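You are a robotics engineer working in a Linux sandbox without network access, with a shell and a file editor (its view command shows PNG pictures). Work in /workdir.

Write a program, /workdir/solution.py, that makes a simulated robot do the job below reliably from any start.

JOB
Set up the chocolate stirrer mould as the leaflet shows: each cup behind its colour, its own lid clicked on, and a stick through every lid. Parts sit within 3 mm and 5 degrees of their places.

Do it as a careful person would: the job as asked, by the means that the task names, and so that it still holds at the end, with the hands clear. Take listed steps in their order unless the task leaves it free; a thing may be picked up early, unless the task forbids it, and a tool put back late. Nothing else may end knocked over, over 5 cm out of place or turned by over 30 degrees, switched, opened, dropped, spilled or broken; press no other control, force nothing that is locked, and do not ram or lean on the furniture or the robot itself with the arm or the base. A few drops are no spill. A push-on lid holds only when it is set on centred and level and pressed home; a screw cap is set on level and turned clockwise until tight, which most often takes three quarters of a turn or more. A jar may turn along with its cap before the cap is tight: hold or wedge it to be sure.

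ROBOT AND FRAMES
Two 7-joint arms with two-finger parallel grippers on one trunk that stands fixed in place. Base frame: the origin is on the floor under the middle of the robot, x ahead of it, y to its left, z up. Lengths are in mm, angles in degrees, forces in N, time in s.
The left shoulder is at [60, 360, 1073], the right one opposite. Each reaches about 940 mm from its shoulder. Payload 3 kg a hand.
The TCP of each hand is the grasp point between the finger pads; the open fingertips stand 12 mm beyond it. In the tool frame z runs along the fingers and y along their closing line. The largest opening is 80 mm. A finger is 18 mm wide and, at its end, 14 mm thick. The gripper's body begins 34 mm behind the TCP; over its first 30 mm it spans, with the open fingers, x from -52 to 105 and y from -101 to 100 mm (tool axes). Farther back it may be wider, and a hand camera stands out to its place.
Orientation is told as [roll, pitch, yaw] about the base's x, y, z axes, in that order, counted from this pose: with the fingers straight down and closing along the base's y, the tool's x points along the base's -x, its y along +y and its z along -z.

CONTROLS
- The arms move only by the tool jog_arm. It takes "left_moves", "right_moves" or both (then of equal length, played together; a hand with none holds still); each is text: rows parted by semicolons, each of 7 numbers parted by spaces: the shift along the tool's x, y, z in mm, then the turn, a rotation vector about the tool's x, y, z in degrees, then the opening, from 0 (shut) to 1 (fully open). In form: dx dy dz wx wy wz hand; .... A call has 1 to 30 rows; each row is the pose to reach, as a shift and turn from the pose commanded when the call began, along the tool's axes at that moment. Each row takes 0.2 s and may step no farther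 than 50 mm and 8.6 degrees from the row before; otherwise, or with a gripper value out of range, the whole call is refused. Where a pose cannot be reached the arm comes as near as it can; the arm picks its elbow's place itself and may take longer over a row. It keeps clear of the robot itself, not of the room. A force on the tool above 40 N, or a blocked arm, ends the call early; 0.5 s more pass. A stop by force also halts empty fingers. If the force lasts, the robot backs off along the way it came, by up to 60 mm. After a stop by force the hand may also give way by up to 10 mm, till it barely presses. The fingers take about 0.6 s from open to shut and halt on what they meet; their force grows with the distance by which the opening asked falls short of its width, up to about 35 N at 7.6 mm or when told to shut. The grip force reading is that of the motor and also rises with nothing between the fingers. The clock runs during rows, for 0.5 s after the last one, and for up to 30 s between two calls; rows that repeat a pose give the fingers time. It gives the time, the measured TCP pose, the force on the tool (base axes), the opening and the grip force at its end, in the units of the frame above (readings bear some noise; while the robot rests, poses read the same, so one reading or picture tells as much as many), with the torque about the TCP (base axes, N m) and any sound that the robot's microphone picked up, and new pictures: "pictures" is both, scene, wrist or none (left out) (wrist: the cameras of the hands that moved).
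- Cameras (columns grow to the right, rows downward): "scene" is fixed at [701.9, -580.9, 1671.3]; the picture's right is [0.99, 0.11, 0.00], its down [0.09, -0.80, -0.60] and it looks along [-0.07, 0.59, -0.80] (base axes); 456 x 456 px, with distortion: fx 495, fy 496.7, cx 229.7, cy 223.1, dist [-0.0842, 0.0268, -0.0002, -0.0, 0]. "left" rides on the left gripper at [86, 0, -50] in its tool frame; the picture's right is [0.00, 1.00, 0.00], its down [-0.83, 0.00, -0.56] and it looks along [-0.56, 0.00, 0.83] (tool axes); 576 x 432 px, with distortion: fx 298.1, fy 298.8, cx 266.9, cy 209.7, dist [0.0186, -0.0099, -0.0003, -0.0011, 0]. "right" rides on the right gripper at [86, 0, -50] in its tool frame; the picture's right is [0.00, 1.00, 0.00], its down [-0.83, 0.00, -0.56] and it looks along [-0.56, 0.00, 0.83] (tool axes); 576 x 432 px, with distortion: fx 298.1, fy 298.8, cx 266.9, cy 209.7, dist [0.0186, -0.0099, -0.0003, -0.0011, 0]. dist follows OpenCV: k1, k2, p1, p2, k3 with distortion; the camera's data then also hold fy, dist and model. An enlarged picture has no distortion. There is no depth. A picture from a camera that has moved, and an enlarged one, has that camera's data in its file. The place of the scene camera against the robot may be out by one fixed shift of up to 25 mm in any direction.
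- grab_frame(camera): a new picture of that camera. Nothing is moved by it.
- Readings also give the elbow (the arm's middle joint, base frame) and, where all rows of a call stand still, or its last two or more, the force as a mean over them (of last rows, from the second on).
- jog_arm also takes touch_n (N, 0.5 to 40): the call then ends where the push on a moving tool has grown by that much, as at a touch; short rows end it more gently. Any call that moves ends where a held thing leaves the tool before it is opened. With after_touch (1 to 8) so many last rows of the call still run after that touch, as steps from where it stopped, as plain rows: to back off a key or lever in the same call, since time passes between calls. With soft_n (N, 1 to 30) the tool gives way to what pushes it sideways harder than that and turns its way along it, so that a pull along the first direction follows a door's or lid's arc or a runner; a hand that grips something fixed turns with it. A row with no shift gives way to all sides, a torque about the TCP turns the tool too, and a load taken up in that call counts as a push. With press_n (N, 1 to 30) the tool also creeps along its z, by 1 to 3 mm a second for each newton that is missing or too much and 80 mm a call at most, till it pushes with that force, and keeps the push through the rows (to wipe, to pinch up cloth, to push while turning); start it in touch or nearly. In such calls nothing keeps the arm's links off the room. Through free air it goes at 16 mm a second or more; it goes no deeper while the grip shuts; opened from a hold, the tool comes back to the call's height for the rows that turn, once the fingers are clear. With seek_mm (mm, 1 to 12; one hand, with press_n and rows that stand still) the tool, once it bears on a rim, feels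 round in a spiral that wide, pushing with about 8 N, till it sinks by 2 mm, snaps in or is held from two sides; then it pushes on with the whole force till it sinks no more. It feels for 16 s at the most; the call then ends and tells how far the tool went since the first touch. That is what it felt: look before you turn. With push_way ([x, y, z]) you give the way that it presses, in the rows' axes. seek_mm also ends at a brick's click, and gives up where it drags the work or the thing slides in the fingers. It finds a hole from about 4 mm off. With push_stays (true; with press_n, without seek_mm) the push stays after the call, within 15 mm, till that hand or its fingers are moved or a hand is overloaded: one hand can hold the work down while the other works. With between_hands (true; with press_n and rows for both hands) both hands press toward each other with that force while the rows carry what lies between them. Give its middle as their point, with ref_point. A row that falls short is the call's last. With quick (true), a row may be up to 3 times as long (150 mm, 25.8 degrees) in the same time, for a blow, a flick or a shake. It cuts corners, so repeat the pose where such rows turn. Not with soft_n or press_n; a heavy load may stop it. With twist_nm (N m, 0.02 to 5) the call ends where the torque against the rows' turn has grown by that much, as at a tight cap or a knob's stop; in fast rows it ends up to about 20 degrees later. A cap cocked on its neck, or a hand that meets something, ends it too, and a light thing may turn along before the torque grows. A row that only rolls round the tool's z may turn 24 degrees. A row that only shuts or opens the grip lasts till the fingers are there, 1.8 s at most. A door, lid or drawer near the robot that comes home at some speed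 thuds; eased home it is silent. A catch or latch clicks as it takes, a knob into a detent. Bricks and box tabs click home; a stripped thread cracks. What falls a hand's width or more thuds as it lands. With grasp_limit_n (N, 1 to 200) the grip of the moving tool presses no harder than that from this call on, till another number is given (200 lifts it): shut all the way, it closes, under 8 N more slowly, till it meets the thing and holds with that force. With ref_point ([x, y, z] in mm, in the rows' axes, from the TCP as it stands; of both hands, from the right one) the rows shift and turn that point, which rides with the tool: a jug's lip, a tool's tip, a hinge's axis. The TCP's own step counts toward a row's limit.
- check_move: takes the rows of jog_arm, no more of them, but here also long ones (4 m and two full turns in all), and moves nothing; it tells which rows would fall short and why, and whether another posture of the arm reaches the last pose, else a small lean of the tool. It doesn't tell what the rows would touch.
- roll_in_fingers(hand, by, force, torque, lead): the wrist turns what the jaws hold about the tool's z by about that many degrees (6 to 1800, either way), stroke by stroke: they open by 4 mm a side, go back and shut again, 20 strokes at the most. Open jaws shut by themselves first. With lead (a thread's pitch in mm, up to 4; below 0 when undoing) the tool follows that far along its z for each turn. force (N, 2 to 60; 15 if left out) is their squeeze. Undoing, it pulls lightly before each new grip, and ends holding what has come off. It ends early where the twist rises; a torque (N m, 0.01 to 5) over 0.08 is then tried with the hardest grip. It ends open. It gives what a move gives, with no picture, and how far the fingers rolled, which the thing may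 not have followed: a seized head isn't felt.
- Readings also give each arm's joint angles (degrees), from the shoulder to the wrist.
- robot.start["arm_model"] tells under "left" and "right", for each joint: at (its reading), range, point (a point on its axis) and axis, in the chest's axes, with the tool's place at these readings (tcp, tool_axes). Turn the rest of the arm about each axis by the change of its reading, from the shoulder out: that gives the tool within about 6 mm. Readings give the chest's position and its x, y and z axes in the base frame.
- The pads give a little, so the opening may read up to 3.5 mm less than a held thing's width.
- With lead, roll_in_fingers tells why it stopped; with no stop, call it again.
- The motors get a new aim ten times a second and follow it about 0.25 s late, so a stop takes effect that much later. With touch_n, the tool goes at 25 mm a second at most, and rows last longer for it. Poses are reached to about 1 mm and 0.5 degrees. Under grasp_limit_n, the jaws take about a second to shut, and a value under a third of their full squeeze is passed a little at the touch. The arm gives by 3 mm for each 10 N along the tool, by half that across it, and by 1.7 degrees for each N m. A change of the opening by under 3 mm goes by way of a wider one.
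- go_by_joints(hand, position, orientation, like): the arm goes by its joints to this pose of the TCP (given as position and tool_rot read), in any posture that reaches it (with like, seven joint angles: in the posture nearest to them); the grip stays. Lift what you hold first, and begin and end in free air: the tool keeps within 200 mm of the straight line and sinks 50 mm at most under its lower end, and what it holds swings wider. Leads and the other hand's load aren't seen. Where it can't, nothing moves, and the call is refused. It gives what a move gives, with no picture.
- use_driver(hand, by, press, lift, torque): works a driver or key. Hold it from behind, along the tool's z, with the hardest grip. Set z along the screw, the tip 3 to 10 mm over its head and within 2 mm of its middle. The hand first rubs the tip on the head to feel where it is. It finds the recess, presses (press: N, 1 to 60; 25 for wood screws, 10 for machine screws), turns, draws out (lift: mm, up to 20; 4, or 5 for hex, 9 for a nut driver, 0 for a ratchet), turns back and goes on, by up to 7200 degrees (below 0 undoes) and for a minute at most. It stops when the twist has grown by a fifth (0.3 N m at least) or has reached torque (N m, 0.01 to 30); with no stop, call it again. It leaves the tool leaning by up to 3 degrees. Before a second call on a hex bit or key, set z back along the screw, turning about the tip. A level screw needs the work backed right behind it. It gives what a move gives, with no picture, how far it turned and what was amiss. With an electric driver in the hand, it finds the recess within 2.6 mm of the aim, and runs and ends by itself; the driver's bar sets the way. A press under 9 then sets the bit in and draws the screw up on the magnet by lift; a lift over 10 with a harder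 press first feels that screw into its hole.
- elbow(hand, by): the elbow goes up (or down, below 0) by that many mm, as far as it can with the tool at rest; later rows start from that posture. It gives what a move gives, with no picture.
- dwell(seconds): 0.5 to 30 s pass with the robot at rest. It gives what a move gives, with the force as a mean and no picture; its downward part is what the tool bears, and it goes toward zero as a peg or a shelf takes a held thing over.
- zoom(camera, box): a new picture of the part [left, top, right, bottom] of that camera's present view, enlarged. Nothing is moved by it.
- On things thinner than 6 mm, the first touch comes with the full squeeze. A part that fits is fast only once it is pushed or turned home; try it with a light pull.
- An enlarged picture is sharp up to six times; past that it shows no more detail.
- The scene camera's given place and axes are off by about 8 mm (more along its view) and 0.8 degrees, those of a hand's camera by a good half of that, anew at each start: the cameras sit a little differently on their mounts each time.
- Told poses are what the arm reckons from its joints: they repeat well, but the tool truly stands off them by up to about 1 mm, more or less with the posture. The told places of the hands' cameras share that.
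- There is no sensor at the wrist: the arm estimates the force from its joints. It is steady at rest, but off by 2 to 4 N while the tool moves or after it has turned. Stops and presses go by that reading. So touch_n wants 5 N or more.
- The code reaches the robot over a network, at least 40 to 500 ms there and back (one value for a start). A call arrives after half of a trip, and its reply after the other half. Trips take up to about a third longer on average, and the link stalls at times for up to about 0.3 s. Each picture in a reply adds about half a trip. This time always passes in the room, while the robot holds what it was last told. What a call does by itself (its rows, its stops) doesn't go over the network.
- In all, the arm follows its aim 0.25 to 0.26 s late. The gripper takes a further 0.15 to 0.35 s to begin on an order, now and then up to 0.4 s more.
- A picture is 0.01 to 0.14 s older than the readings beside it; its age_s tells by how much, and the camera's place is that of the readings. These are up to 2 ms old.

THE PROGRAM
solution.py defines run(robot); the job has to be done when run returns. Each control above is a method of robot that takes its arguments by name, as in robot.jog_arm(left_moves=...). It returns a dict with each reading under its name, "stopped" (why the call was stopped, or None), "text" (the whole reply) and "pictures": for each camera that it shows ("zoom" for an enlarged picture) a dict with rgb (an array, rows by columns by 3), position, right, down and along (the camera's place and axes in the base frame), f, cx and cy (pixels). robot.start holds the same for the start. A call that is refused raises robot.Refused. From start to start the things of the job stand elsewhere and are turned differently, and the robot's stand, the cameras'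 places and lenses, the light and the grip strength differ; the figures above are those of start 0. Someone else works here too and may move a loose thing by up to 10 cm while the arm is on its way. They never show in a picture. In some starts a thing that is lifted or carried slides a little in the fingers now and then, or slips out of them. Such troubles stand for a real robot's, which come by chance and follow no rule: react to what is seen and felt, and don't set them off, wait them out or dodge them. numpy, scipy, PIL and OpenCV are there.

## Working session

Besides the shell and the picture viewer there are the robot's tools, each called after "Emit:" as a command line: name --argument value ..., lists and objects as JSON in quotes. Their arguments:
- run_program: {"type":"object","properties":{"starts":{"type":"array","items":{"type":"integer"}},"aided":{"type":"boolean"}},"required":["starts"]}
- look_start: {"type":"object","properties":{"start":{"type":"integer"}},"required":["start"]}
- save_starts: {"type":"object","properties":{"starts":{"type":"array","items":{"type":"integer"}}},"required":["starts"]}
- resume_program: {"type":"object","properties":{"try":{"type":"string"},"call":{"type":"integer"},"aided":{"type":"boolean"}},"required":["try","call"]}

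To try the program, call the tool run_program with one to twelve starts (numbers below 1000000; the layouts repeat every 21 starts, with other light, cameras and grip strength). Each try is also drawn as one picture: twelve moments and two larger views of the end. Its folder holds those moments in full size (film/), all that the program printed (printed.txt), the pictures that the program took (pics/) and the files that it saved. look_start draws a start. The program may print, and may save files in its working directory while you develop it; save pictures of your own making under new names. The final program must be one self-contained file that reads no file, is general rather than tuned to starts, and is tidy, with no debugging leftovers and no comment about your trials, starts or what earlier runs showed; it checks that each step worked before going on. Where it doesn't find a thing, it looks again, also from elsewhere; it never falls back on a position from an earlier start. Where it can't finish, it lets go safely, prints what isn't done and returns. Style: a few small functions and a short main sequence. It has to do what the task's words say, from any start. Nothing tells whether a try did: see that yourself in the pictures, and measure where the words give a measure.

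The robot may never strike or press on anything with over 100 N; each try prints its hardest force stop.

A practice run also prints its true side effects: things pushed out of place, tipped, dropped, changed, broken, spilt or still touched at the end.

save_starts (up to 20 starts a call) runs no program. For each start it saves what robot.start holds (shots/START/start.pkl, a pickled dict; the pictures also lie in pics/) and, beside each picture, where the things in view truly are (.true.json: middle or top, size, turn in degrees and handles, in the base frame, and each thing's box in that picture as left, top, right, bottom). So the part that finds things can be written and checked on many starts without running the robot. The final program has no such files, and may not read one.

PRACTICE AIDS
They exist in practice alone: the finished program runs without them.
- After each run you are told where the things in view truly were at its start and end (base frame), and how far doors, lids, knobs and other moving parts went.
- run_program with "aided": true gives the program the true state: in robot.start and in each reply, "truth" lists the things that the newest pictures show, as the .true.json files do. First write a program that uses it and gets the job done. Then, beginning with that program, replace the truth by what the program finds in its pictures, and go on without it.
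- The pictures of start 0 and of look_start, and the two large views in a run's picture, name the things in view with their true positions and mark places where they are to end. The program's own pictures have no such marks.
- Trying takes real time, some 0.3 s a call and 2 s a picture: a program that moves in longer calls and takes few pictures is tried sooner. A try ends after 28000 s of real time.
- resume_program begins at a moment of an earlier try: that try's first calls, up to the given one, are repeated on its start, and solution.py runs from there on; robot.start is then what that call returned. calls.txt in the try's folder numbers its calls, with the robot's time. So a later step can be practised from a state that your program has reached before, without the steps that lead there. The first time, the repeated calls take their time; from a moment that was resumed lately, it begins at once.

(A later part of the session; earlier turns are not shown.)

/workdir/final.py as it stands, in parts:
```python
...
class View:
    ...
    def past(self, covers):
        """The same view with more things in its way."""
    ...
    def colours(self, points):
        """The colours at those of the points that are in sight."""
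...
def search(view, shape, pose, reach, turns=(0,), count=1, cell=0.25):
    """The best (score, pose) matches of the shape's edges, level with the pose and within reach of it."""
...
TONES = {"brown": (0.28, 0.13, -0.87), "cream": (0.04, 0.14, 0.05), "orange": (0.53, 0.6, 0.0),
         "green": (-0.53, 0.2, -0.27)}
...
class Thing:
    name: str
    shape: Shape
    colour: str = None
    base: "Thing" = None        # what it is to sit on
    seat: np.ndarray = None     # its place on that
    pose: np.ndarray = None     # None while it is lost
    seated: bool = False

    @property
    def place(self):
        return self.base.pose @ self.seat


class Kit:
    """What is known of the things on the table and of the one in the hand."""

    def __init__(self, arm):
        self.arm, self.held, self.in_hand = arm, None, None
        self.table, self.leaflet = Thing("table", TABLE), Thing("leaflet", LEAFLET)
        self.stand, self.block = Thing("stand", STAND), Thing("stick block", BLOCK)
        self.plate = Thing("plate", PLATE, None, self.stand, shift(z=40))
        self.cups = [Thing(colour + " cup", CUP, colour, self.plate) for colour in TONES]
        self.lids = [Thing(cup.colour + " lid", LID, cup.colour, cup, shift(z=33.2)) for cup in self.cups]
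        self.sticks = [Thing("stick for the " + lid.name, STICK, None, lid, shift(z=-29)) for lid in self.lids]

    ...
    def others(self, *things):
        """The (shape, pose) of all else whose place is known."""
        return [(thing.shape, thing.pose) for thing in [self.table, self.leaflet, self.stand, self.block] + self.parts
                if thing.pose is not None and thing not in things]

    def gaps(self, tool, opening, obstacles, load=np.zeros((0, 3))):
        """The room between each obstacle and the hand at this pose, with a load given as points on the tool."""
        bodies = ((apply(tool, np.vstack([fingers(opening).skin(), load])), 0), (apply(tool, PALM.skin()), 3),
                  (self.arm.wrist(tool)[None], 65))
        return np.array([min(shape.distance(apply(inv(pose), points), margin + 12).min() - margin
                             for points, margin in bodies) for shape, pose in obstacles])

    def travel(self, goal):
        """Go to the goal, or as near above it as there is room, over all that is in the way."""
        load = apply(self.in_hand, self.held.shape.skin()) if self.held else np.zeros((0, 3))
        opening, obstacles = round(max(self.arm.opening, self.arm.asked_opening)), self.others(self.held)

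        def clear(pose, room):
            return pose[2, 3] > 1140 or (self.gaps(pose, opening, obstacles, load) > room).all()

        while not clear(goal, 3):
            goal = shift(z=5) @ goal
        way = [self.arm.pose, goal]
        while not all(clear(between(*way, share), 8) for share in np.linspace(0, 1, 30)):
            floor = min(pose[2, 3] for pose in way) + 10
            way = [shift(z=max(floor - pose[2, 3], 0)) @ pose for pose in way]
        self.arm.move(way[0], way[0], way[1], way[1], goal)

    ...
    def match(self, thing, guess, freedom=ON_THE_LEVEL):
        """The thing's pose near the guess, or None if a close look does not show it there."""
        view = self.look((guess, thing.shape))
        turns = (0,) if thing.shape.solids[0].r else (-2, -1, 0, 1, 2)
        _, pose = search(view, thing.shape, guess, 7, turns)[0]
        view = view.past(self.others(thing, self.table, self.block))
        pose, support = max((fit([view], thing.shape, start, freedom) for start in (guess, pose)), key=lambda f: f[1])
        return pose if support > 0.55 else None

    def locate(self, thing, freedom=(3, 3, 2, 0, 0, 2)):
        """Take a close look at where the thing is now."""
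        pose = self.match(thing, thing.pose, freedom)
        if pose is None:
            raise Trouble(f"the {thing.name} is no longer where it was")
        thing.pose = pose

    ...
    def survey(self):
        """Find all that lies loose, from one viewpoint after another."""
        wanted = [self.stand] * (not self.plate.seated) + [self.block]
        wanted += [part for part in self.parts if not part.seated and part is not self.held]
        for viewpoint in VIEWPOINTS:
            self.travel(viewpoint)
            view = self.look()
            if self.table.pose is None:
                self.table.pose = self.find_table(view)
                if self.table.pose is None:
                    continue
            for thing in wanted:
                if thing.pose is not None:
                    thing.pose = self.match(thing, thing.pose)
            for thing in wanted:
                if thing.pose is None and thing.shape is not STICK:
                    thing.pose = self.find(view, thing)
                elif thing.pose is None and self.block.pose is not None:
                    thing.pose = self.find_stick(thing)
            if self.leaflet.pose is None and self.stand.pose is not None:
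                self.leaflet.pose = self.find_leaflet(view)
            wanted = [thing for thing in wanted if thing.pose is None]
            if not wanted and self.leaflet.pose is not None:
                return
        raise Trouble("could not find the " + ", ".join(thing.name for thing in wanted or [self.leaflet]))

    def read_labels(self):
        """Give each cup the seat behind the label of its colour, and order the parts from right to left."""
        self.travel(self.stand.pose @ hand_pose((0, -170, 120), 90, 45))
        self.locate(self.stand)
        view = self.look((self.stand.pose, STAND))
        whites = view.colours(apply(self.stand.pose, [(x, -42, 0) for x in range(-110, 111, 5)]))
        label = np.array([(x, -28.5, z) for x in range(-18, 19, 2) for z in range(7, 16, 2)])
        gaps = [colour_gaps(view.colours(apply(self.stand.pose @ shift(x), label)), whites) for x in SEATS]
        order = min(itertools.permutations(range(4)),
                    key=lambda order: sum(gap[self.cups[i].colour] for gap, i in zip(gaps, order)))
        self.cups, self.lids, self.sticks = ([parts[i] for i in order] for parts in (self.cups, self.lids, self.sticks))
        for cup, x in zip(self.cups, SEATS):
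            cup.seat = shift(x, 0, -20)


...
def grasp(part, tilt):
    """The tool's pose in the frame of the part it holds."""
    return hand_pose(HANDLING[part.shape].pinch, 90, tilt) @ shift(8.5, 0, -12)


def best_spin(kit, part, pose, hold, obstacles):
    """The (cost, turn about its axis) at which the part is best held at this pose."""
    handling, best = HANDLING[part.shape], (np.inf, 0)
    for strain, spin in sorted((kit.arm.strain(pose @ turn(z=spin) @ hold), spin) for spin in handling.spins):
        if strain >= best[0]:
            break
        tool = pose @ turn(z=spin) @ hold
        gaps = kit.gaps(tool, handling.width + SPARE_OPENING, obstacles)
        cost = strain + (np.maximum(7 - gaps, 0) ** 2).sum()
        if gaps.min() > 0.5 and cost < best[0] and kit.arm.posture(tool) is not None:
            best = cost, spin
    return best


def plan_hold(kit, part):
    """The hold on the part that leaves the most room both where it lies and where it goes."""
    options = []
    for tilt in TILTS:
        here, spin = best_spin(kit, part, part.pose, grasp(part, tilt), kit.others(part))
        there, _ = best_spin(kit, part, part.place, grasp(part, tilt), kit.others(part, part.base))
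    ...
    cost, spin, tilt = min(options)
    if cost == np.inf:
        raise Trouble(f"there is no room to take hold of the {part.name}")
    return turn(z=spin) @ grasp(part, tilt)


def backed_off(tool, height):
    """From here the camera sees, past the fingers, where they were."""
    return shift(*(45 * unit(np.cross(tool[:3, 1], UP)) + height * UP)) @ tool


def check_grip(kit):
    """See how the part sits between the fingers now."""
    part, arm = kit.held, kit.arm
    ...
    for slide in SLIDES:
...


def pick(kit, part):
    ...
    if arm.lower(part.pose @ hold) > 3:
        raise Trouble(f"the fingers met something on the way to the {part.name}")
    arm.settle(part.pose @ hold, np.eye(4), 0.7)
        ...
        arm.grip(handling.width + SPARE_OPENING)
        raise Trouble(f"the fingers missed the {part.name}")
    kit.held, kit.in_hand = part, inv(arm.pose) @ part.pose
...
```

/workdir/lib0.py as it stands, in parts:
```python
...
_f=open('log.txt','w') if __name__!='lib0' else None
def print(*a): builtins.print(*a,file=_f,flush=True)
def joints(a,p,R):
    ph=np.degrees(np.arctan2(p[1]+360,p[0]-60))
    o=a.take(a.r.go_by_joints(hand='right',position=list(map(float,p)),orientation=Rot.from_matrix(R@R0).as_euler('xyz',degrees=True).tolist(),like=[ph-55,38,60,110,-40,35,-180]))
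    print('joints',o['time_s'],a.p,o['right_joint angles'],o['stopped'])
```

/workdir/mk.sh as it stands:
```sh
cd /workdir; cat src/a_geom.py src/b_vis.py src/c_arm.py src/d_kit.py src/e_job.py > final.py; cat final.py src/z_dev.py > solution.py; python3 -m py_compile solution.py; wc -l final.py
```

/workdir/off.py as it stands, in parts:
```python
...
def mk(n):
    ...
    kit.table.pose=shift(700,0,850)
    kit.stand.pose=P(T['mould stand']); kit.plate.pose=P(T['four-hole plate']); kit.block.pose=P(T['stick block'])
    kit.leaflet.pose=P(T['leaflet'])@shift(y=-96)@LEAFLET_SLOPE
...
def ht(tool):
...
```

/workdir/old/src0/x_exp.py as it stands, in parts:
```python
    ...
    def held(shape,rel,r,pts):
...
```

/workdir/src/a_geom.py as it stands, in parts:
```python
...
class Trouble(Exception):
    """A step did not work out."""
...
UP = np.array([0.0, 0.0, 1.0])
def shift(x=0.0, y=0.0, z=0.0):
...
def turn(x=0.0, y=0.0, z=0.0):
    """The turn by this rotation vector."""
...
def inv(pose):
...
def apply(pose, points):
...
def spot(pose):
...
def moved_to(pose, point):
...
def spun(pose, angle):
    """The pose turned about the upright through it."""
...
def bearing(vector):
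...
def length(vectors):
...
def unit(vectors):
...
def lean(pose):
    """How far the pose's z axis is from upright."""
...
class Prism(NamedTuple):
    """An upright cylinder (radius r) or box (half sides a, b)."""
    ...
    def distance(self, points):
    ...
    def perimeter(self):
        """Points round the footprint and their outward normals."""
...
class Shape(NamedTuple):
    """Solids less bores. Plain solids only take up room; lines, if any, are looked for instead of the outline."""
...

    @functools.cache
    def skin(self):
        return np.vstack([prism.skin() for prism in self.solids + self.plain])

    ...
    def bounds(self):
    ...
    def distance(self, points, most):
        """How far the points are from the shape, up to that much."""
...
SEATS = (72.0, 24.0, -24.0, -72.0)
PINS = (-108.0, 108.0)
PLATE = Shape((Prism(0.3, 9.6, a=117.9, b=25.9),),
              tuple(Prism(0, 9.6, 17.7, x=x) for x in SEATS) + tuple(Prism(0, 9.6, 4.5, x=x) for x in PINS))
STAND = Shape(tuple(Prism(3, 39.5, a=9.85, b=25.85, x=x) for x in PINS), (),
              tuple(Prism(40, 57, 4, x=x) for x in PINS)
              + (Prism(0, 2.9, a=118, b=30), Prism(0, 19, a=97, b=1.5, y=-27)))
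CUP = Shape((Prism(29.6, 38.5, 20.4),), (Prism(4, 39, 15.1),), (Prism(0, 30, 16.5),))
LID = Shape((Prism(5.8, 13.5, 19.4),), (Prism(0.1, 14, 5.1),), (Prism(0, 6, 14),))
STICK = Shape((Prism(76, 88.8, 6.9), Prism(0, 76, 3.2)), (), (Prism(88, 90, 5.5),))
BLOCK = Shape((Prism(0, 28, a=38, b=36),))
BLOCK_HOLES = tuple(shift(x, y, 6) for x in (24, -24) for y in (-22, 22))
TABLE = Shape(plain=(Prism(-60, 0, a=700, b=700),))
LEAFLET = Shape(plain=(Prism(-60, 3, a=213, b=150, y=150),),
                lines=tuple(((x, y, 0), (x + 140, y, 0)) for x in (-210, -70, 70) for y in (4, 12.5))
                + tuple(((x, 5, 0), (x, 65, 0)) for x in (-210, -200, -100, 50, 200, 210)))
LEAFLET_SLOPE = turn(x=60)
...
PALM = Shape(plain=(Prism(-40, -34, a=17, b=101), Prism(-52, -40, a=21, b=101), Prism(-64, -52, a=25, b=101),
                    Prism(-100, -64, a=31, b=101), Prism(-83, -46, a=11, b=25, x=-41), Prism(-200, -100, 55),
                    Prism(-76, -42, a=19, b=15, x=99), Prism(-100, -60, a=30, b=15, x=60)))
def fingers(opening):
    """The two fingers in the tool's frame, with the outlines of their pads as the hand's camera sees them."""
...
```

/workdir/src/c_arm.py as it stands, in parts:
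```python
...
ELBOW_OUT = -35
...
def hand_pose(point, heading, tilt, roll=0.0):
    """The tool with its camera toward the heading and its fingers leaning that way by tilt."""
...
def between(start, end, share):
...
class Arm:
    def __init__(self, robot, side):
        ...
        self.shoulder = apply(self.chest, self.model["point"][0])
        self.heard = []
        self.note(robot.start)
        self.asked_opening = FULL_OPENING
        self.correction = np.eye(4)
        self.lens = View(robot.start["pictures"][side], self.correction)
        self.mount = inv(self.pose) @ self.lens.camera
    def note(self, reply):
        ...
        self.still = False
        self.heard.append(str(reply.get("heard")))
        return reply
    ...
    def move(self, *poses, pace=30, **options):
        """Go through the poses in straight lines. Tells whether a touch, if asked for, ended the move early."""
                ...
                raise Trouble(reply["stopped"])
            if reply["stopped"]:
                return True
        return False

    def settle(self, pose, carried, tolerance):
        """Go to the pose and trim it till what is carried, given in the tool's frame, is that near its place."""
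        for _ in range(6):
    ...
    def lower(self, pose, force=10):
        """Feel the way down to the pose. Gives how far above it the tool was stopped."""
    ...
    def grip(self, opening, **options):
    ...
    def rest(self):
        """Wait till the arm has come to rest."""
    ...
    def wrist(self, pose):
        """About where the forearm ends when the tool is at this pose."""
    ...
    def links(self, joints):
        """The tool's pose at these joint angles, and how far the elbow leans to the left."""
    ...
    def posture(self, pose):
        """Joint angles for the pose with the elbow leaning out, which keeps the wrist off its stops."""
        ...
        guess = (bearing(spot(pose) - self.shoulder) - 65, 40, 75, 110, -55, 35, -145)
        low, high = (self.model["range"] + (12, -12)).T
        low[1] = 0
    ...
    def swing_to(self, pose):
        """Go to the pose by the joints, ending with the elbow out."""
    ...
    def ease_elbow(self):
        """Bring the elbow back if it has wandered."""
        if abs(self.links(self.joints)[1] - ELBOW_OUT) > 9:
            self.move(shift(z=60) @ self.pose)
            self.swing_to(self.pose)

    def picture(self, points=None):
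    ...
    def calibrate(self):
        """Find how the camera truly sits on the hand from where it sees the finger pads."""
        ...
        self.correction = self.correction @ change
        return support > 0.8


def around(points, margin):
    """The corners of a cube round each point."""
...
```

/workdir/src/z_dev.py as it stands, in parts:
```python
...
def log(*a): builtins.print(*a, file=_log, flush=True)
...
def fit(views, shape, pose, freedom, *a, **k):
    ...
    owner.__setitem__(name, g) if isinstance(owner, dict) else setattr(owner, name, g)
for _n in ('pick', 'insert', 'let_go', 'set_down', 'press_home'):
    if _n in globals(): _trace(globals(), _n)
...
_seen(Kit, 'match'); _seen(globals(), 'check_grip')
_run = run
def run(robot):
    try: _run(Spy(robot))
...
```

```bash
cd /workdir && cp -r src old/src1 && python3 - <<'EOF'
import re
def sub(f,a,b):
    s=open(f).read(); assert s.count(a)==1,(f,a,s.count(a)); open(f,'w').write(s.replace(a,b))
g='src/a_geom.py'
sub(g,'''STAND = Shape(tuple(Prism(3, 39.5, a=9.85, b=25.85, x=x) for x in PINS), (),''','''STAND = Shape(tuple(Prism(8, 39.5, a=9.8, b=25.8, x=x) for x in PINS), (),''')
sub(g,'(Prism(0, 2.9, a=118, b=30), Prism(0, 19, a=97, b=1.5, y=-27)))','(Prism(0, 7.9, a=118, b=30), Prism(0, 22, a=97, b=1.5, y=-27.5)))')
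sub(g,'BLOCK = Shape((Prism(0, 28, a=38, b=36),))','BLOCK = Shape((Prism(1.5, 28, a=38, b=35.9),))')
c='src/c_arm.py'
sub(c,'self.heard = []','self.heard = ""')
sub(c,'self.heard.append(str(reply.get("heard")))','self.heard += str(reply.get("heard") or "")')
sub(c,'''        self.correction = np.eye(4)
        self.lens''','''        self.correction, self.calibrated = np.eye(4), False
        self.lens''')
sub(c,'''            if reply["stopped"]:
                return True
        return False
''','''            if reply["stopped"]:
                return True
        if length(spot(self.pose) - spot(poses[-1])) > 12:
            raise Trouble("the arm fell short of a pose")
        return False
''')
sub(c,'(12, -12)','(8, -8)')
sub(c,'''        if abs(self.links(self.joints)[1] - ELBOW_OUT) > 9:
            self.move(shift(z=60) @ self.pose)
            self.swing_to(self.pose)
''','''        raised = shift(z=60) @ self.pose
        if abs(self.links(self.joints)[1] - ELBOW_OUT) > 9 and self.posture(raised) is not None:
            self.move(raised)
            self.swing_to(raised)
''')
sub(c,'''        return support > 0.8
''','''        self.calibrated = support > 0.8
''')
EOF
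cat > src/d_kit.py <<'EOF'


# ---------------------------------------------------------------- the kit and where it is

VIEWPOINTS = (hand_pose((620, -90, 1190), 25, 34), hand_pose((520, 0, 1170), 45, 34),
              hand_pose((690, -230, 1150), 15, 34), hand_pose((520, -180, 1170), 25, 34))
ON_THE_LEVEL, UPRIGHT, ANY_WAY = (3, 3, 0, 0, 0, 2), (3, 3, 2, 0, 0, 2), (2, 2, 2, 3, 3, 1)


@dataclass(eq=False)
class Thing:
    name: str
    shape: Shape
    colour: str = None
    base: "Thing" = None        # what it is to sit on
    seat: np.ndarray = None     # its place on that
    seated: bool = False
    loose: np.ndarray = None    # its pose till it is seated; None while it is lost

    @property
    def place(self):
        return None if self.seat is None or self.base.pose is None else self.base.pose @ self.seat

    @property
    def pose(self):
        return self.place if self.seated else self.loose

    @pose.setter
    def pose(self, pose):
        """What has been put together moves as one."""
        if self.seated:
            self.base.pose = None if pose is None else pose @ inv(self.seat)
        else:
            self.loose = pose

    def is_home(self, pose):
        error = inv(self.place) @ pose
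        return length(spot(error)) < 3 and lean(error) < 5


class Kit:
    """What is known of the things on the table and of the one in the hand."""

    def __init__(self, arm):
        self.arm, self.held, self.in_hand, self.regrip = arm, None, None, False
        self.table, self.leaflet = Thing("table", TABLE), Thing("leaflet", LEAFLET)
        self.stand, self.block = Thing("stand", STAND), Thing("stick block", BLOCK)
        self.plate = Thing("plate", PLATE, None, self.stand, shift(z=40))
        self.cups = [Thing(colour + " cup", CUP, colour, self.plate) for colour in TONES]
        self.lids = [Thing(cup.colour + " lid", LID, cup.colour, cup, shift(z=33.2)) for cup in self.cups]
        self.sticks = [Thing("stick for the " + lid.name, STICK, None, lid, shift(z=-29)) for lid in self.lids]
        self.whites, self.footholds = None, []

    @property
    def parts(self):
        return [self.plate] + self.cups + self.lids + self.sticks

    def others(self, *things):
        """The (shape, pose) of all else whose place is known."""
        return [(thing.shape, thing.pose) for thing in [self.table, self.leaflet, self.stand, self.block] + self.parts
                if thing.pose is not None and thing not in things]

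    def room(self, thing, pose):
        """How far the thing would be, at this pose, from the nearest other one."""
        return min([shape.distance(apply(inv(other) @ pose, thing.shape.skin()), 50).min()
                    for shape, other in self.others(thing, self.table)], default=50)

    def gaps(self, tool, opening, obstacles, load=np.zeros((0, 3))):
        """The room between each obstacle and the hand at this pose, with a load given as points on the tool."""
        bodies = ((apply(tool, np.vstack([fingers(opening).skin(), load])), 0), (apply(tool, PALM.skin()), 1),
                  (self.arm.wrist(tool)[None], 65))
        return np.array([min(shape.distance(apply(inv(pose), points), margin + 12).min() - margin
                             for points, margin in bodies) for shape, pose in obstacles])

    def travel(self, goal):
        """Go to the goal, or as near above it as there is room, over all that is in the way."""
        load = apply(self.in_hand, self.held.shape.skin()) if self.held else np.zeros((0, 3))
        opening, obstacles = round(max(self.arm.opening, self.arm.asked_opening)), self.others(self.held)

        def clear(pose, room):
            return pose[2, 3] > 1140 or (self.gaps(pose, opening, obstacles, load) > room).all()

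        while not clear(goal, 3):
            goal = shift(z=5) @ goal
        way = [self.arm.pose, goal]
        while not all(clear(between(*way, share), 9) for share in np.linspace(0, 1, 30)):
            floor = min(pose[2, 3] for pose in way) + 10
            way = [shift(z=max(floor - pose[2, 3], 0)) @ pose for pose in way]
        self.arm.move(way[0], way[0], way[1], way[1], goal)

    def look(self, shape=None, pose=None):
        """A view enlarged on the shape at this pose, or else the whole view."""
        view = self.arm.look(around(apply(pose, shape.skin()[::3]), 7) if shape else None)
        if self.held:
            self.held.pose = self.arm.pose @ self.in_hand
        return view

    def has_colour(self, view, thing, pose):
        if thing.colour is None:
            return True
        top = view.colours(apply(pose, Prism(0, 0, 17.5).perimeter()[0] + thing.shape.bounds()[1][2] * UP))
        gaps = colour_gaps(top, self.whites) if len(top) else {None: 0}
        return min(gaps, key=gaps.get) == thing.colour

    def match(self, thing, guess, freedom=ON_THE_LEVEL):
        """The thing's pose near the guess, or None if a close look does not show it there."""
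        view = self.look(thing.shape, guess)
        _, pose = search(view, thing.shape, guess, 7, (0,) if thing.shape.round else (-2, -1, 0, 1, 2))[0]
        known, thing.pose = thing.pose, guess
        view, thing.pose = view.past(self.others(thing, self.table)), known
        pose, support = max((fit([view], thing.shape, start, freedom) for start in (guess, pose)), key=lambda f: f[1])
        return pose if support > 0.6 and self.has_colour(view, thing, pose) else None

    def locate(self, thing, freedom=UPRIGHT):
        """Take a close look at where the thing is now."""
        pose = self.match(thing, thing.pose, freedom)
        if pose is None:
            raise Trouble(f"the {thing.name} is not where it was expected")
        thing.pose = pose

    def guesses(self, view, thing):
        """Where the thing may be: in its place, in the stick block or anywhere on the table."""
        if thing.place is not None and thing.base.seated | (thing is self.plate):
            yield thing.place
        if thing.shape is STICK:
            holes = [] if self.block.pose is None else [self.block.pose @ hole for hole in BLOCK_HOLES]
            yield from filter(self.has_no_stick, holes)
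            return
        level = shift(*view.eye[:2], self.table.pose[2, 3] + (thing.seat[2, 3] if thing.seated else 0))
        for _, guess in search(view, thing.shape, level, 380, (0,) if thing.shape.round else range(0, 180, 2), 8):
            if self.has_colour(view, thing, guess) and self.room(thing, guess) > -3:
                yield spun(guess, 180 * (guess[:2, 1] @ guess[:2, 3] < 0))

    def has_no_stick(self, hole):
        return all(length(spot(hole) - spot(pose)) > 15 for shape, pose in self.others(self.held) if shape is STICK)

    def find(self, view, thing):
        poses = (self.match(thing, guess) for guess in self.guesses(view, thing))
        return next((pose for pose in poses if pose is not None), None)

    def find_table(self, view):
        """The table's height, roughly from the size of the lids and then from that of the plate, and its white."""
        under = shift(*view.eye[:2])
        rough = max(range(700, 1000, 6),
                    key=lambda z: sum(score for score, _ in search(view, LID, under @ shift(z=z), 330, count=3)))
        _, pose = search(view, PLATE, under @ shift(z=rough), 330, range(0, 180, 2))[0]
        guesses = [moved_to(pose, view.eye + (spot(pose) - view.eye) * share) for share in np.arange(0.92, 1.08, 0.005)]
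        _, pose = max((search(view, PLATE, guess, 15, (-1, 0, 1))[0] for guess in guesses), key=lambda m: m[0])
        self.whites = view.colours(apply(pose, Prism(0, 0, 140).perimeter()[0]))
        self.table.pose = self.match(self.plate, pose, (3, 3, 5, 0, 0, 2))

    def find_leaflet(self, view):
        guesses = [self.stand.pose @ shift(x, y) @ LEAFLET_SLOPE for x in (-70, 0, 70) for y in (60, 130)]
        guesses += [] if self.leaflet.pose is None else [self.leaflet.pose]
        _, pose = max((search(view, LEAFLET, guess, 40, range(-20, 21), cell=2)[0] for guess in guesses),
                      key=lambda m: m[0])
        score, pose = search(view, LEAFLET, pose, 10, np.linspace(-1, 1, 9))[0]
        if score > 0.3:
            self.leaflet.pose = pose

    def survey(self):
        """Find all that is not in the hand, from one viewpoint after another."""
        wanted = [self.plate, self.block] + [part for part in self.parts[1:] if not part.seated]
        wanted = [thing for thing in wanted + [self.stand] * (not self.plate.seated) if thing is not self.held]
        for viewpoint in VIEWPOINTS:
            self.travel(moved_to(self.arm.pose, (*self.arm.pose[:2, 3], max(self.arm.pose[2, 3], 1080))))
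            self.travel(viewpoint)
            if not self.arm.calibrated:
                self.arm.calibrate()
            view = self.look()
            if self.table.pose is None and self.arm.calibrated:
                self.find_table(view)
            if self.table.pose is None:
                continue
            for thing in wanted:
                thing.pose = None if thing.pose is None else self.match(thing, thing.pose)
            for thing in wanted:
                thing.pose = self.find(view, thing) if thing.pose is None else thing.pose
            if self.stand.pose is not None:
                self.find_leaflet(view)
            wanted = [thing for thing in wanted if thing.pose is None]
            if not wanted and self.leaflet.pose is not None:
                self.footholds = self.footholds or [spot(part.pose) for part in self.parts if part.shape is not STICK]
                return
        raise Trouble("could not find the " + ", ".join(thing.name for thing in wanted or [self.leaflet]))

    def free_spot(self, part):
        """A roomy pose for the part on the table, between places where things have stood."""
        poses = [moved_to(self.stand.pose, (first + second) / 2)
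                 for first, second in itertools.combinations_with_replacement(self.footholds, 2)]
        return max(poses, key=lambda pose: self.room(part, pose) - length(spot(pose) - np.mean(self.footholds, 0)) / 20)

    def face_stand(self):
        self.travel(self.stand.pose @ hand_pose((-40, -165, 120), 76, 42))

    def read_labels(self):
        """Give each cup the seat behind the label of its colour, and order the parts from right to left."""
        self.face_stand()
        self.locate(self.stand)
        view = self.look(STAND, self.stand.pose)
        whites = view.colours(apply(self.stand.pose, [(x, -42, 0) for x in range(-110, 111, 5)]))
        label = np.array([(x, -29, z) for x in range(-18, 19, 2) for z in range(10, 20, 2)])
        gaps = [colour_gaps(view.colours(apply(self.stand.pose @ shift(x), label)), whites) for x in SEATS]
        order = min(itertools.permutations(range(4)),
                    key=lambda order: sum(gap[self.cups[i].colour] for gap, i in zip(gaps, order)))
        self.cups, self.lids, self.sticks = ([parts[i] for i in order] for parts in (self.cups, self.lids, self.sticks))
        for cup, x in zip(self.cups, SEATS):
            cup.seat = shift(x, 0, -20)
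EOF
cat > src/e_job.py <<'EOF'


# ---------------------------------------------------------------- handling the parts

class Handling(NamedTuple):
    pinch: tuple    # the point of the part where the fingertips' lowest edge goes
    width: float    # what the fingers close on
    depth: float    # how far it sinks into its place from the first contact
    spins: tuple    # turns about its axis that make no difference
    rolls: tuple    # sideways leans of the hand with which it can be fetched out of a corner


ANY_SPIN = tuple(range(0, 360, 3))
HANDLING = {PLATE: Handling((0, -6.3, 1.5), 18, 18, (0, 180), (0,)),
            CUP: Handling((0, -3, 32), 40.4, 30, ANY_SPIN, (0, 8, -8)),
            LID: Handling((0, -2.5, 7.7), 38.5, 6, ANY_SPIN, (0, 8, -8)),
            STICK: Handling((0, -4, 76), 14, 43, ANY_SPIN, (0,))}
TILTS = (20, 15, 25, 30, 10, 35, 40, 45)
SPARE_OPENING = 10
REGRIP_COST = 25
SLIDES = [shift(z=z) @ turn(y=angle) for z in (0, 4) for angle in (0, 3, -3, 7, -7, 12, -12)]


def grasp(part, tilt, roll):
    """The tool's pose in the frame of the part it holds."""
    return hand_pose(HANDLING[part.shape].pinch - abs(roll) / 10 * UP, 90, tilt, roll) @ shift(8.5, 0, -12)


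def best_spin(kit, part, pose, hold, obstacles):
    """The (cost, turn about its axis) at which the part is best held at this pose."""
    handling, best = HANDLING[part.shape], (np.inf, 0)
    for strain, spin in sorted((kit.arm.strain(pose @ turn(z=spin) @ hold), spin) for spin in handling.spins):
        if strain >= best[0]:
            break
        tool = pose @ turn(z=spin) @ hold
        gaps = kit.gaps(tool, handling.width + SPARE_OPENING, obstacles)
        cost = strain + (np.maximum(8 - gaps, 0) ** 2).sum()
        if gaps.min() > 0.5 and cost < best[0] and kit.arm.posture(tool) is not None:
            best = cost, spin
    return best


def plan_hold(kit, part):
    """The hold that leaves the most room where the part lies and where it goes, and whether it needs a regrip."""
    there = {tilt: best_spin(kit, part, part.place, grasp(part, tilt, 0), kit.others(part, part.base))[0]
             for tilt in TILTS}
    detour, best = min(there.values()) + REGRIP_COST, (np.inf, None, None)
    for roll, tilt in itertools.product(HANDLING[part.shape].rolls, TILTS):
        regrip = roll != 0 or there[tilt] > detour
        cost = (detour if regrip else there[tilt]) + ((tilt - 20) / 8) ** 2
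        if cost < best[0]:
            here, spin = best_spin(kit, part, part.pose, grasp(part, tilt, roll), kit.others(part))
            best = min(best, (cost + here, turn(z=spin) @ grasp(part, tilt, roll), regrip), key=lambda plan: plan[0])
    if best[0] == np.inf:
        raise Trouble(f"there is no room to take hold of the {part.name}")
    return best[1:]


def backed_off(tool, height):
    """From here the camera sees, past the fingers, where they were."""
    return shift(*(45 * unit(np.cross(tool[:3, 1], UP)) + height * UP)) @ tool


def feel_load(kit):
    """Note if the fingers have shut on nothing."""
    kit.arm.rest()
    if kit.held and kit.arm.opening < 3:
        kit.held.pose, kit.held = None, None


def check_grip(kit):
    """See how the part sits between the fingers now."""
    part, arm = kit.held, kit.arm
    view = kit.look(part.shape, arm.pose @ kit.in_hand).past(kit.others(part, kit.table))
    pose, support = None, 0.6
    for slide in SLIDES:
        guess = arm.pose @ slide @ kit.in_hand
        trial = fit([view], part.shape, guess, (3, 1, 3, 3, 5, 3), arm.pose, (2.5, 1.5, 0.8, 0.4))
        if trial[1] > support + 0.01:
            pose, support = trial
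        if support > 0.96:
            break
    if pose is None or arm.opening < 3:
        kit.regrip = True
        raise Trouble(f"the {part.name} has slipped in the fingers")
    part.pose, kit.in_hand = pose, inv(arm.pose) @ pose


def pick(kit, part):
    arm, handling = kit.arm, HANDLING[part.shape]
    hold, kit.regrip = plan_hold(kit, part)
    arm.ease_elbow()
    top = part.shape.bounds()[1][2] - handling.pinch[2]
    arm.asked_opening = handling.width + SPARE_OPENING
    kit.travel(backed_off(part.pose @ hold, top + 45))
    kit.locate(part)
    kit.travel(shift(z=top + 9) @ part.pose @ hold)
    kit.locate(part)
    if arm.lower(part.pose @ hold) > 3:
        raise Trouble(f"the fingers met something on the way to the {part.name}")
    arm.settle(part.pose @ hold, np.eye(4), 0.7)
    arm.grip(0)
    if abs(arm.opening + 1 - handling.width) > 3.5:
        arm.grip(handling.width + SPARE_OPENING)
        raise Trouble(f"the fingers missed the {part.name}")
    kit.held, kit.in_hand = part, inv(arm.pose) @ part.pose
    arm.move(shift(z=30 if part.shape is STICK else 10) @ arm.pose, pace=10)
    check_grip(kit)


def put(kit, base, seat, depth):
    """Carry the held part to this seat on the base, lower it in by that depth and let go."""
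    part, arm = kit.held, kit.arm
    cost, spin = best_spin(kit, part, base.pose @ seat, inv(kit.in_hand), kit.others(part, part.base))
    if cost == np.inf:
        kit.regrip = True
        raise Trouble(f"there is no room to put the {part.name} on the {base.name}")

    def tool(height):
        return shift(z=height) @ base.pose @ seat @ turn(z=spin) @ inv(kit.in_hand)

    if base is not kit.table:
        kit.travel(backed_off(tool(depth), 50 if part.shape is PLATE else 20))
        kit.locate(base)
        check_grip(kit)
    kit.travel(tool(depth + 9))
    for _ in range(4):
        check_grip(kit)
        arm.settle(tool(depth + 2), kit.in_hand, 0.6)
        if arm.lower(tool(0)) < 3.5:
            return let_go(kit, base.pose @ seat)
        arm.move(tool(depth + 5), pace=10)
    raise Trouble(f"the {part.name} does not go onto the {base.name}")


def let_go(kit, pose):
    """Leave the held part, which is at this pose, and see where it has come to rest."""
    part, arm = kit.held, kit.arm
    arm.grip(max(arm.opening, HANDLING[part.shape].width - 1) + 8)
    kit.held, part.pose = None, pose
    arm.move(shift(z=25) @ arm.pose, pace=10)
    kit.travel(backed_off(arm.pose, 15))
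    kit.locate(part, ANY_WAY)


def press_home(kit, lid):
    """Press on the middle of the lid with the shut fingers, harder each time, till it clicks."""
    arm = kit.arm
    hold = hand_pose((0, 0, LID.bounds()[1][2]), 90, 15) @ shift(8.5, 0, -12)
    tool = lid.place @ turn(z=best_spin(kit, lid, lid.place, hold, kit.others(lid))[1]) @ hold
    arm.grip(0)
    kit.travel(shift(z=10) @ tool)
    arm.heard = ""
    for force in (12, 22, 32):
        if "snap" not in arm.heard:
            arm.settle(shift(z=4) @ tool, np.eye(4), 0.7)
            arm.move(shift(z=-0.4 * force) @ tool, pace=1.5, touch_n=force)
    arm.move(shift(z=25) @ tool, pace=10)
    kit.travel(backed_off(arm.pose, 15))
    kit.locate(lid, ANY_WAY)


def install(kit, part):
    """Bring the part to its place from wherever it is."""
    if kit.held is None and not part.is_home(part.pose):
        pick(kit, part)
    if kit.held and kit.regrip and part.shape is not STICK:
        put(kit, kit.table, inv(kit.table.pose) @ shift(z=1.5) @ kit.free_spot(part), 0)
        pick(kit, part)
    if kit.held:
        kit.arm.heard = ""
        put(kit, part.base, part.seat, HANDLING[part.shape].depth)
    if part.shape is LID and part.is_home(part.pose) and not has_clicked(kit.arm.heard):
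        press_home(kit, part)
        if not has_clicked(kit.arm.heard):
            raise Trouble(f"the {part.name} has not clicked")
    if not part.is_home(part.pose):
        raise Trouble(f"the {part.name} does not sit in its place")
    part.seated = True


def has_clicked(heard):
    return heard.rfind("snap") > heard.rfind("pop")


# ---------------------------------------------------------------- the job

ATTEMPTS = 6


def persevere(kit, step, *arguments):
    """Take the step; where it fails, look over the whole table and take it again."""
    for attempt in range(ATTEMPTS):
        try:
            if attempt or not kit.footholds:
                feel_load(kit)
                kit.survey()
            return step(kit, *arguments)
        except (Trouble, kit.arm.robot.Refused) as trouble:
            print(f"Setback: {trouble}")
    raise Trouble("a step failed again and again")


def get_ready(left, right):
    """Park the left hand and turn the right one round."""
    left.move(moved_to(left.pose, spot(left.pose) * (1, 1, 0) + (-40, 20, 1230)), moved_to(left.pose, (400, 450, 1230)))
    right.move(hand_pose((560, -280, 1200), -120, 0))
    right.swing_to(VIEWPOINTS[0])


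def inspect(kit):
    """The parts that a last look at the mould does not show in their places."""
    kit.face_stand()
    kit.locate(kit.plate)
    poses = [(part, kit.match(part, part.place, ANY_WAY)) for part in kit.lids + kit.sticks]
    return [part for part, pose in poses if pose is None or not part.is_home(pose)]


def withdraw(kit):
    """Lay down whatever is still held and take the hand away."""
    feel_load(kit)
    if kit.held:
        lowest = apply(kit.arm.pose @ kit.in_hand, kit.held.shape.skin())[:, 2].min()
        tool = moved_to(kit.arm.pose, spot(kit.free_spot(kit.held)) + (kit.arm.pose[2, 3] - lowest) * UP)
        kit.travel(shift(z=20) @ tool)
        kit.arm.lower(tool)
        kit.arm.grip(kit.arm.opening + 15)
        kit.held.pose, kit.held = kit.arm.pose @ kit.in_hand, None
    kit.travel(VIEWPOINTS[0])


def run(robot):
    kit = Kit(Arm(robot, "right"))
    try:
        get_ready(Arm(robot, "left"), kit.arm)
        persevere(kit, Kit.read_labels)
        for part in kit.parts:
            persevere(kit, install, part)
        amiss = persevere(kit, inspect)
    except (Trouble, robot.Refused) as trouble:
        print(f"Giving up: {trouble}")
        amiss = [part for part in kit.parts if not part.seated] or [kit.plate]
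    print("Not in place: " + ", ".join(part.name for part in amiss) if amiss else "The mould is set up.")
    try:
        withdraw(kit)
    except (Trouble, robot.Refused) as trouble:
        print(f"The hand could not be taken clear: {trouble}")
EOF
python3 - <<'EOF'
def sub(f,a,b):
    s=open(f).read(); assert s.count(a)==1,(f,a,s.count(a)); open(f,'w').write(s.replace(a,b))
sub('/workdir/src/a_geom.py','''    @functools.cache
    def skin(self):
        return np.vstack''','''    @property
    def round(self):
        return self.solids[0].r > 0

    @functools.cache
    def skin(self):
        return np.vstack''')
z='/workdir/src/z_dev.py'
sub(z,"('pick', 'insert', 'let_go', 'set_down', 'press_home')","('pick', 'put', 'let_go', 'press_home', 'inspect', 'withdraw')")
sub(z,"_run = run\n",'''def print(*a):
    log('TROUBLE' if not str(a[0]).startswith('The mould') else 'DONE', *a); builtins.print(str(a[0])[:90])
_home = Thing.is_home
def _is_home(s, pose):
    e = inv(s.place) @ pose
    if length(spot(e)) < 15: log('HOME', s.name, spot(e), 'lean %.1f' % lean(e))
    return _home(s, pose)
Thing.is_home = _is_home
_gaps = colour_gaps
def colour_gaps(c, w):
    g = _gaps(c, w); s = sorted(g, key=g.get); log('     colour', s[0], '%.2f' % g[s[0]], s[1], '%.2f' % g[s[1]]); return g
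_plan = plan_hold
def plan_hold(kit, part):
    r = _plan(kit, part); t = part.pose @ r[0]
    log('PLAN', part.name, 'heading %.0f tilt %.0f roll %.0f' % ((bearing(t[:3, 1]) + 270) % 360 - 180, 180 - lean(t), np.degrees(np.arcsin(t[2, 1]))), 'regrip', r[1], 'gaps', np.sort(kit.gaps(t, HANDLING[part.shape].width + 10, kit.others(part)))[:3])
    return r
_run = run
''')
EOF
cat > ed.py <<'EOF'
def sub(f,a,b):
    f='/workdir/src/'+{'a':'a_geom','b':'b_vis','c':'c_arm','d':'d_kit','e':'e_job','z':'z_dev'}[f]+'.py'
    s=open(f).read(); assert s.count(a)==1,(f,a,s.count(a)); open(f,'w').write(s.replace(a,b))
EOF
cat > p4.py <<'EOF'
from off import *
from multiprocessing import Pool
def f(n):
    kit=mk(n); out=['%2d'%n]; t0=time.process_time()
    assert kit.arm.posture(kit.stand.pose @ hand_pose((-40, -165, 120), 76, 42)) is not None
    for p in kit.parts:
        if p.pose is None: continue
        try:
            hold,re=plan_hold(kit,p); t=p.pose@hold; w=HANDLING[p.shape].width+10
            c,spin=best_spin(kit,p,p.place,hold,kit.others(p,p.base)); u=p.place@turn(z=spin)@hold
            out.append('%s%d/%d:%.0f>%d:%.0f'%('R' if re else '',*ht(t),kit.gaps(t,w,kit.others(p,kit.table)).min(),ht(u)[0],kit.gaps(u,w,kit.others(p,p.base)).min()))
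        except Trouble as e: out.append('FAIL')
        p.seated=True
    return ' '.join(out)+' %.0fs'%(time.process_time()-t0)
with Pool(2) as p: print(*p.map(f,range(20)),sep='\n')
EOF
sh mk.sh; python3 p4.py
```

```text
1014 final.py
 0 45/10:12>51:12 31/20:12>6:8 16/20:12>-9:8 41/20:12>-9:8 23/20:12>-9:8 6/20:12>9:9 11/20:12>-9:8 R6/36:6>-9:6 8/20:12>-9:8 39/20:12>21:12 42/20:12>24:12 39/20:12>27:12 42/20:12>30:12 15s
 1 45/20:9>45:12 43/20:12>0:8 21/20:12>-15:8 46/20:12>-15:8 27/20:12>-15:8 10/20:12>3:9 16/20:12>-15:8 0/20:8>-15:8 23/20:11>-15:8 41/20:11>24:12 44/20:12>27:12 41/20:11>30:12 44/20:12>33:12 17s
 2 45/10:12>51:12 39/20:12>6:8 20/20:12>-9:8 46/20:12>-9:8 29/20:12>-9:8 7/20:12>9:9 13/20:12>-9:8 13/20:12>-9:8 10/20:12>-9:8 43/20:11>24:12 49/20:12>27:12 43/20:12>30:12 49/20:12>33:12 15s
 3 45/10:12>41:12 45/20:12>-4:8 24/20:12>-19:8 45/20:12>-19:8 29/20:12>-19:8 12/20:12>-1:9 18/20:12>-19:8 19/20:8>-19:8 30/30:9>-13:8 41/20:9>26:12 44/20:12>29:12 41/20:9>32:12 47/20:12>35:12 19s
 4 45/15:12>42:12 37/20:12>-3:8 22/20:11>-18:8 44/20:12>-18:8 28/20:12>-18:8 11/20:12>0:9 20/20:12>-18:8 -6/15:10>-18:8 10/20:12>-18:8 42/20:12>24:12 45/20:12>27:12 42/20:12>33:12 45/20:12>36:12 19s
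 5 51/15:8>47:12 41/20:12>2:8 16/20:12>-13:8 38/20:12>-13:8 26/20:12>-13:8 6/20:12>5:9 12/20:12>-13:8 R9/26:2>-13:6 11/20:12>-13:8 37/20:11>20:12 43/20:12>23:12 40/20:11>26:12 43/20:12>32:12 18s
 6 46/20:12>50:12 1/20:8>5:8 21/20:12>-10:8 48/20:12>-10:8 27/20:12>-10:8 8/20:12>8:9 11/20:12>-10:8 14/10:6>-10:8 11/20:12>-10:8 44/20:12>23:12 47/20:12>26:12 41/20:12>32:12 47/20:12>35:12 18s
 7 47/10:12>43:8 37/20:12>-2:8 21/20:12>-17:8 43/20:12>-17:8 28/20:12>-17:8 6/20:12>1:9 17/20:12>-17:8 10/25:3>-14:8 15/20:12>-17:8 41/20:12>22:12 44/20:12>25:12 41/20:12>28:12 44/20:12>31:12 19s
 8 45/10:12>42:11 35/20:8>-3:8 23/20:12>-18:8 45/20:12>-18:8 29/20:12>-18:8 11/20:12>0:9 15/20:12>-18:8 -3/30:7>-12:8 20/20:9>-18:8 42/20:11>24:12 45/20:12>27:12 42/20:11>30:12 48/20:12>33:12 19s
 9 45/20:9>35:12 34/20:12>-10:8 14/20:11>-25:8 41/20:12>-25:8 22/20:12>-25:8 8/20:12>-7:9 11/20:12>-25:8 11/25:12>-22:8 25/25:8>-22:8 35/20:9>17:12 41/20:12>23:12 35/20:9>26:12 41/20:12>29:12 19s
10 46/10:12>37:12 39/20:10>-8:8 22/20:12>-23:8 45/20:12>-23:8 28/20:12>-23:8 8/20:12>-5:9 16/20:12>-23:8 3/20:8>-23:8 24/25:10>-20:8 41/20:11>25:12 47/20:12>28:12 41/20:10>31:12 47/20:12>34:12 22s
11 47/15:12>49:12 31/20:10>4:8 16/20:12>-11:8 42/20:12>-11:8 24/20:12>-11:8 6/20:12>7:9 11/20:12>-11:8 -12/15:9>-11:8 10/20:12>-11:8 36/20:12>19:12 42/20:12>22:12 39/20:11>25:12 42/20:12>28:12 16s
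12 47/20:11>47:12 32/20:12>2:8 20/20:10>-13:8 40/20:12>-13:8 25/20:12>-13:8 5/20:12>5:9 11/20:12>-13:8 10/35:10>-7:9 15/20:9>-13:8 38/20:9>20:12 41/20:12>23:12 38/20:10>29:12 41/20:12>32:12 15s
13 45/10:12>41:12 31/20:9>-4:8 18/20:12>-19:8 36/20:12>-19:8 24/20:12>-19:8 4/20:12>-1:9 12/20:12>-19:8 7/35:6>-13:9 8/20:12>-19:8 38/20:12>20:12 41/20:12>23:12 38/20:12>26:12 41/20:12>29:12 17s
14 49/15:8>48:12 41/20:12>3:8 14/20:9>-12:8 46/20:12>-12:8 31/20:12>-12:8 14/20:12>6:9 21/20:12>-12:8 -13/35:7>-6:9 11/20:12>-12:8 45/20:12>27:12 48/20:12>30:12 45/20:12>33:12 48/20:12>36:12 17s
15 48/15:7>49:12 66/25:8>7:8 24/20:12>-11:8 46/20:12>-11:8 29/20:12>-11:8 12/25:12>7:9 19/25:12>-8:8 42/40:3>1:8 13/20:12>-11:8 45/25:12>25:12 48/20:12>31:12 45/20:12>34:12 48/20:12>37:12 20s
16 35/15:10>45:12 14/30:8>3:9 19/30:10>-12:8 39/25:12>-15:9 24/20:12>-15:8 7/30:12>3:9 14/25:12>-12:8 36/40:10>-3:8 13/20:12>-15:8 40/25:11>24:12 43/25:12>27:12 40/20:10>30:12 43/20:12>33:12 16s
17 43/15:7>47:12 34/25:8>5:8 23/25:12>-13:9 46/20:12>-13:8 32/20:12>-13:8 13/25:12>5:9 18/25:12>-10:8 39/30:9>-7:8 16/20:12>-13:8 44/25:12>26:12 47/20:12>29:12 44/20:12>32:12 47/20:12>35:12 15s
18 R45/10:12>40:10 40/35:12>4:8 23/35:12>-14:8 46/35:12>-14:8 30/35:12>-14:8 11/35:12>-2:9 19/35:12>-11:7 38/45:1>-5:8 19/35:12>-11:7 40/30:9>25:12 46/30:12>28:12 43/25:9>31:12 46/25:12>37:12 15s
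19 47/15:7>42:12 27/20:12>-3:8 12/20:12>-18:8 37/20:12>-18:8 19/15:12>-18:7 6/20:9>0:9 6/20:12>-18:8 -12/10:7>-18:8 5/20:12>-18:8 33/20:10>18:12 36/20:12>21:12 33/20:9>24:12 39/20:12>27:12 16s
```

```bash
cd /workdir && python3 - <<'EOF'
from ed import sub
sub('e','np.maximum(8 - gaps, 0)','np.maximum(8 - gaps[1:], 0)')
sub('d','"""The (shape, pose) of all else whose place is known."""','"""The (shape, pose) of all else whose place is known, the table first."""')
sub('e','REGRIP_COST = 25','REGRIP_COST = 20')
EOF
cat > p5.py <<'EOF'
from off import *
for n in (18,16,0,17):
    kit=mk(n); p=kit.plate
    for t in sorted(TILTS)[:5]:
        h=grasp(p,t,0); g=kit.gaps(p.pose@h,28,kit.others(p)); g2=kit.gaps(p.place@h,28,kit.others(p,p.base))
        print(n,t,g[:9],'%.1f'%kit.arm.strain(p.pose@h),g2[:3],'%.1f'%kit.arm.strain(p.place@h),round(length(kit.arm.wrist(p.place@h)-kit.arm.shoulder)),kit.arm.posture(p.place@h))
EOF
python3 p5.py; sed -i 's/range(20)/eval(sys.argv[1])/' p4.py; python3 p4.py 0,5,7,15,18,13,6
```

```text
18 10 [ 1.4 12.  12.  12.  12.  12.  12.  11.7 12. ] 0.3 [12.   9.6 12. ] inf 731 None
18 15 [ 1.4 12.  12.  12.  12.   8.7 12.   6.8 12. ] 0.3 [12. 12. 12.] inf 714 [  16.6   72.1   37.1   38.6  -36.    61.5 -180.7]
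18 20 [ 1.4 12.  12.  12.  12.   4.2 12.   1.6 12. ] 0.3 [12. 12. 12.] 5.7 698 [  10.8   66.9   38.6   52.8  -38.7   50.4 -176.7]
18 25 [ 1.4 12.  12.  12.  12.   2.7 12.  -2.5 12. ] 0.3 [12. 12. 12.] 0.3 684 [   7.3   64.5   39.4   61.   -41.7   41.5 -173.6]
18 30 [ 1.4 12.  12.  12.  12.   2.4 12.  -3.3 12. ] 0.3 [12. 12. 12.] 0.1 671 [   4.6   63.3   39.9   66.7  -45.3   33.5 -170.4]
16 10 [ 1.4 12.  12.  12.  12.  12.  12.  12.  12. ] 0.1 [12.   7.3 12. ] 14.2 709 [  10.9   68.5   38.1   45.   -35.    65.1 -187.7]
16 15 [ 1.4 12.  12.  12.  12.  10.  12.  12.  12. ] 0.1 [12. 12. 12.] 2.8 692 [   5.8   64.2   39.6   56.9  -36.2   55.  -185.2]
16 20 [ 1.4 12.  12.  12.  12.   5.3 12.  12.  12. ] 0.1 [12. 12. 12.] 0.3 677 [   2.2   61.8   40.6   64.8  -37.5   46.2 -183.5]
16 25 [ 1.4 12.  12.  12.  12.   3.2 12.   8.3 12. ] 0.1 [12. 12. 12.] 0.3 663 [  -0.7   60.4   41.3   70.8  -39.2   38.  -181.9]
16 30 [ 1.4 12.  12.  12.  12.   1.3 12.   2.3 12. ] 0.1 [12. 12. 12.] 0.3 650 [  -3.    59.7   41.6   75.4  -41.2   30.1 -180.3]
0 10 [ 1.4 12.  12.  12.  12.  12.  12.  12.  12. ] 0.5 [12. 12. 12.] 0.8 656 [  -5.1   56.4   43.5   73.5  -37.2   55.2 -190.4]
0 15 [ 1.4 12.  12.  12.  12.   6.8 12.  12.  12. ] 0.5 [12. 12. 12.] 0.8 641 [  -8.3   54.9   44.5   79.2  -37.5   47.4 -189.9]
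0 20 [ 1.4 12.  12.  12.  12.   1.6 12.   8.8 12. ] 0.5 [12. 12. 12.] 0.8 626 [ -11.1   54.    45.2   84.   -37.8   39.8 -189.7]
0 25 [ 1.4 12.  12.  12.  12.  -1.6 12.   4.4 12. ] 0.5 [12. 12. 12.] 0.8 613 [ -13.3   53.4   45.5   88.1  -38.2   32.3 -189.7]
0 30 [ 1.4 12.  12.  12.   9.1 -3.5 12.   1.2 12. ] 0.5 [12. 12. 12.] 0.8 601 [ -15.1   53.3   45.6   91.6  -38.5   25.  -189.9]
17 10 [ 1.4 12.  12.  12.  12.  12.  12.  11.6 12. ] 0.2 [12.   7.5 12. ] 7.4 701 [  10.3   65.7   39.    51.5  -35.8   62.7 -186.1]
17 15 [ 1.4 12.  12.  12.  12.  12.  12.   6.8 12. ] 0.2 [12. 12. 12.] 0.6 684 [   5.9   62.4   40.3   61.3  -37.    53.4 -184. ]
17 20 [ 1.4 12.  12.  12.  12.  12.  12.   1.6 12. ] 0.2 [12. 12. 12.] 0.3 669 [   2.5   60.4   41.3   68.4  -38.4   44.9 -182.4]
17 25 [ 1.4 12.  12.  12.  12.  11.  12.  -3.6 12. ] 0.2 [12. 12. 12.] 0.3 654 [  -0.2   59.2   41.9   73.9  -40.2   36.8 -180.8]
17 30 [ 1.4 12.  12.  12.  11.1  8.5 12.  -3.6 12. ] 0.2 [12. 12. 12.] 0.3 642 [  -2.4   58.6   42.1   78.2  -42.4   29.2 -179.1]
 0 45/10:12>51:12 31/20:12>6:8 16/20:12>-9:8 41/20:12>-9:8 23/20:12>-9:8 6/20:12>9:9 11/20:12>-9:8 R6/36:6>-9:6 8/20:12>-9:8 39/20:12>21:12 42/20:12>24:12 39/20:12>27:12 42/20:12>30:12 16s
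 5 51/15:8>47:12 41/20:12>2:8 16/20:12>-13:8 38/20:12>-13:8 26/20:12>-13:8 6/20:12>5:9 12/20:12>-13:8 R9/26:2>-13:6 11/20:12>-13:8 37/20:11>20:12 43/20:12>23:12 40/20:11>26:12 43/20:12>32:12 19s
 7 47/10:12>43:8 37/20:12>-2:8 21/20:12>-17:8 43/20:12>-17:8 28/20:12>-17:8 6/20:12>1:9 17/20:12>-17:8 R4/26:8>-17:6 15/20:12>-17:8 41/20:12>22:12 44/20:12>25:12 41/20:12>28:12 44/20:12>31:12 18s
15 48/15:7>49:12 66/25:8>7:8 24/20:12>-11:8 46/20:12>-11:8 29/20:12>-11:8 12/25:12>7:9 19/25:12>-8:8 R36/36:7>-11:6 13/20:12>-11:8 45/25:12>25:12 48/20:12>31:12 45/20:12>34:12 48/20:12>37:12 19s
18 R45/10:12>40:10 40/35:12>4:8 23/35:12>-14:8 46/35:12>-14:8 30/35:12>-14:8 11/35:12>-2:9 19/35:12>-11:7 38/45:1>-5:8 19/35:12>-11:7 40/30:9>25:12 46/30:12>28:12 43/25:9>31:12 46/25:12>37:12 17s
13 45/10:12>41:12 31/20:9>-4:8 18/20:12>-19:8 36/20:12>-19:8 24/20:12>-19:8 4/20:12>-1:9 12/20:12>-19:8 7/35:6>-13:9 8/20:12>-19:8 38/20:12>20:12 41/20:12>23:12 38/20:12>26:12 41/20:12>29:12 18s
 6 46/20:12>50:12 1/20:8>5:8 21/20:12>-10:8 48/20:12>-10:8 27/20:12>-10:8 8/20:12>8:9 11/20:12>-10:8 14/10:6>-10:8 11/20:12>-10:8 44/20:12>23:12 47/20:12>26:12 41/20:12>32:12 47/20:12>35:12 19s
```

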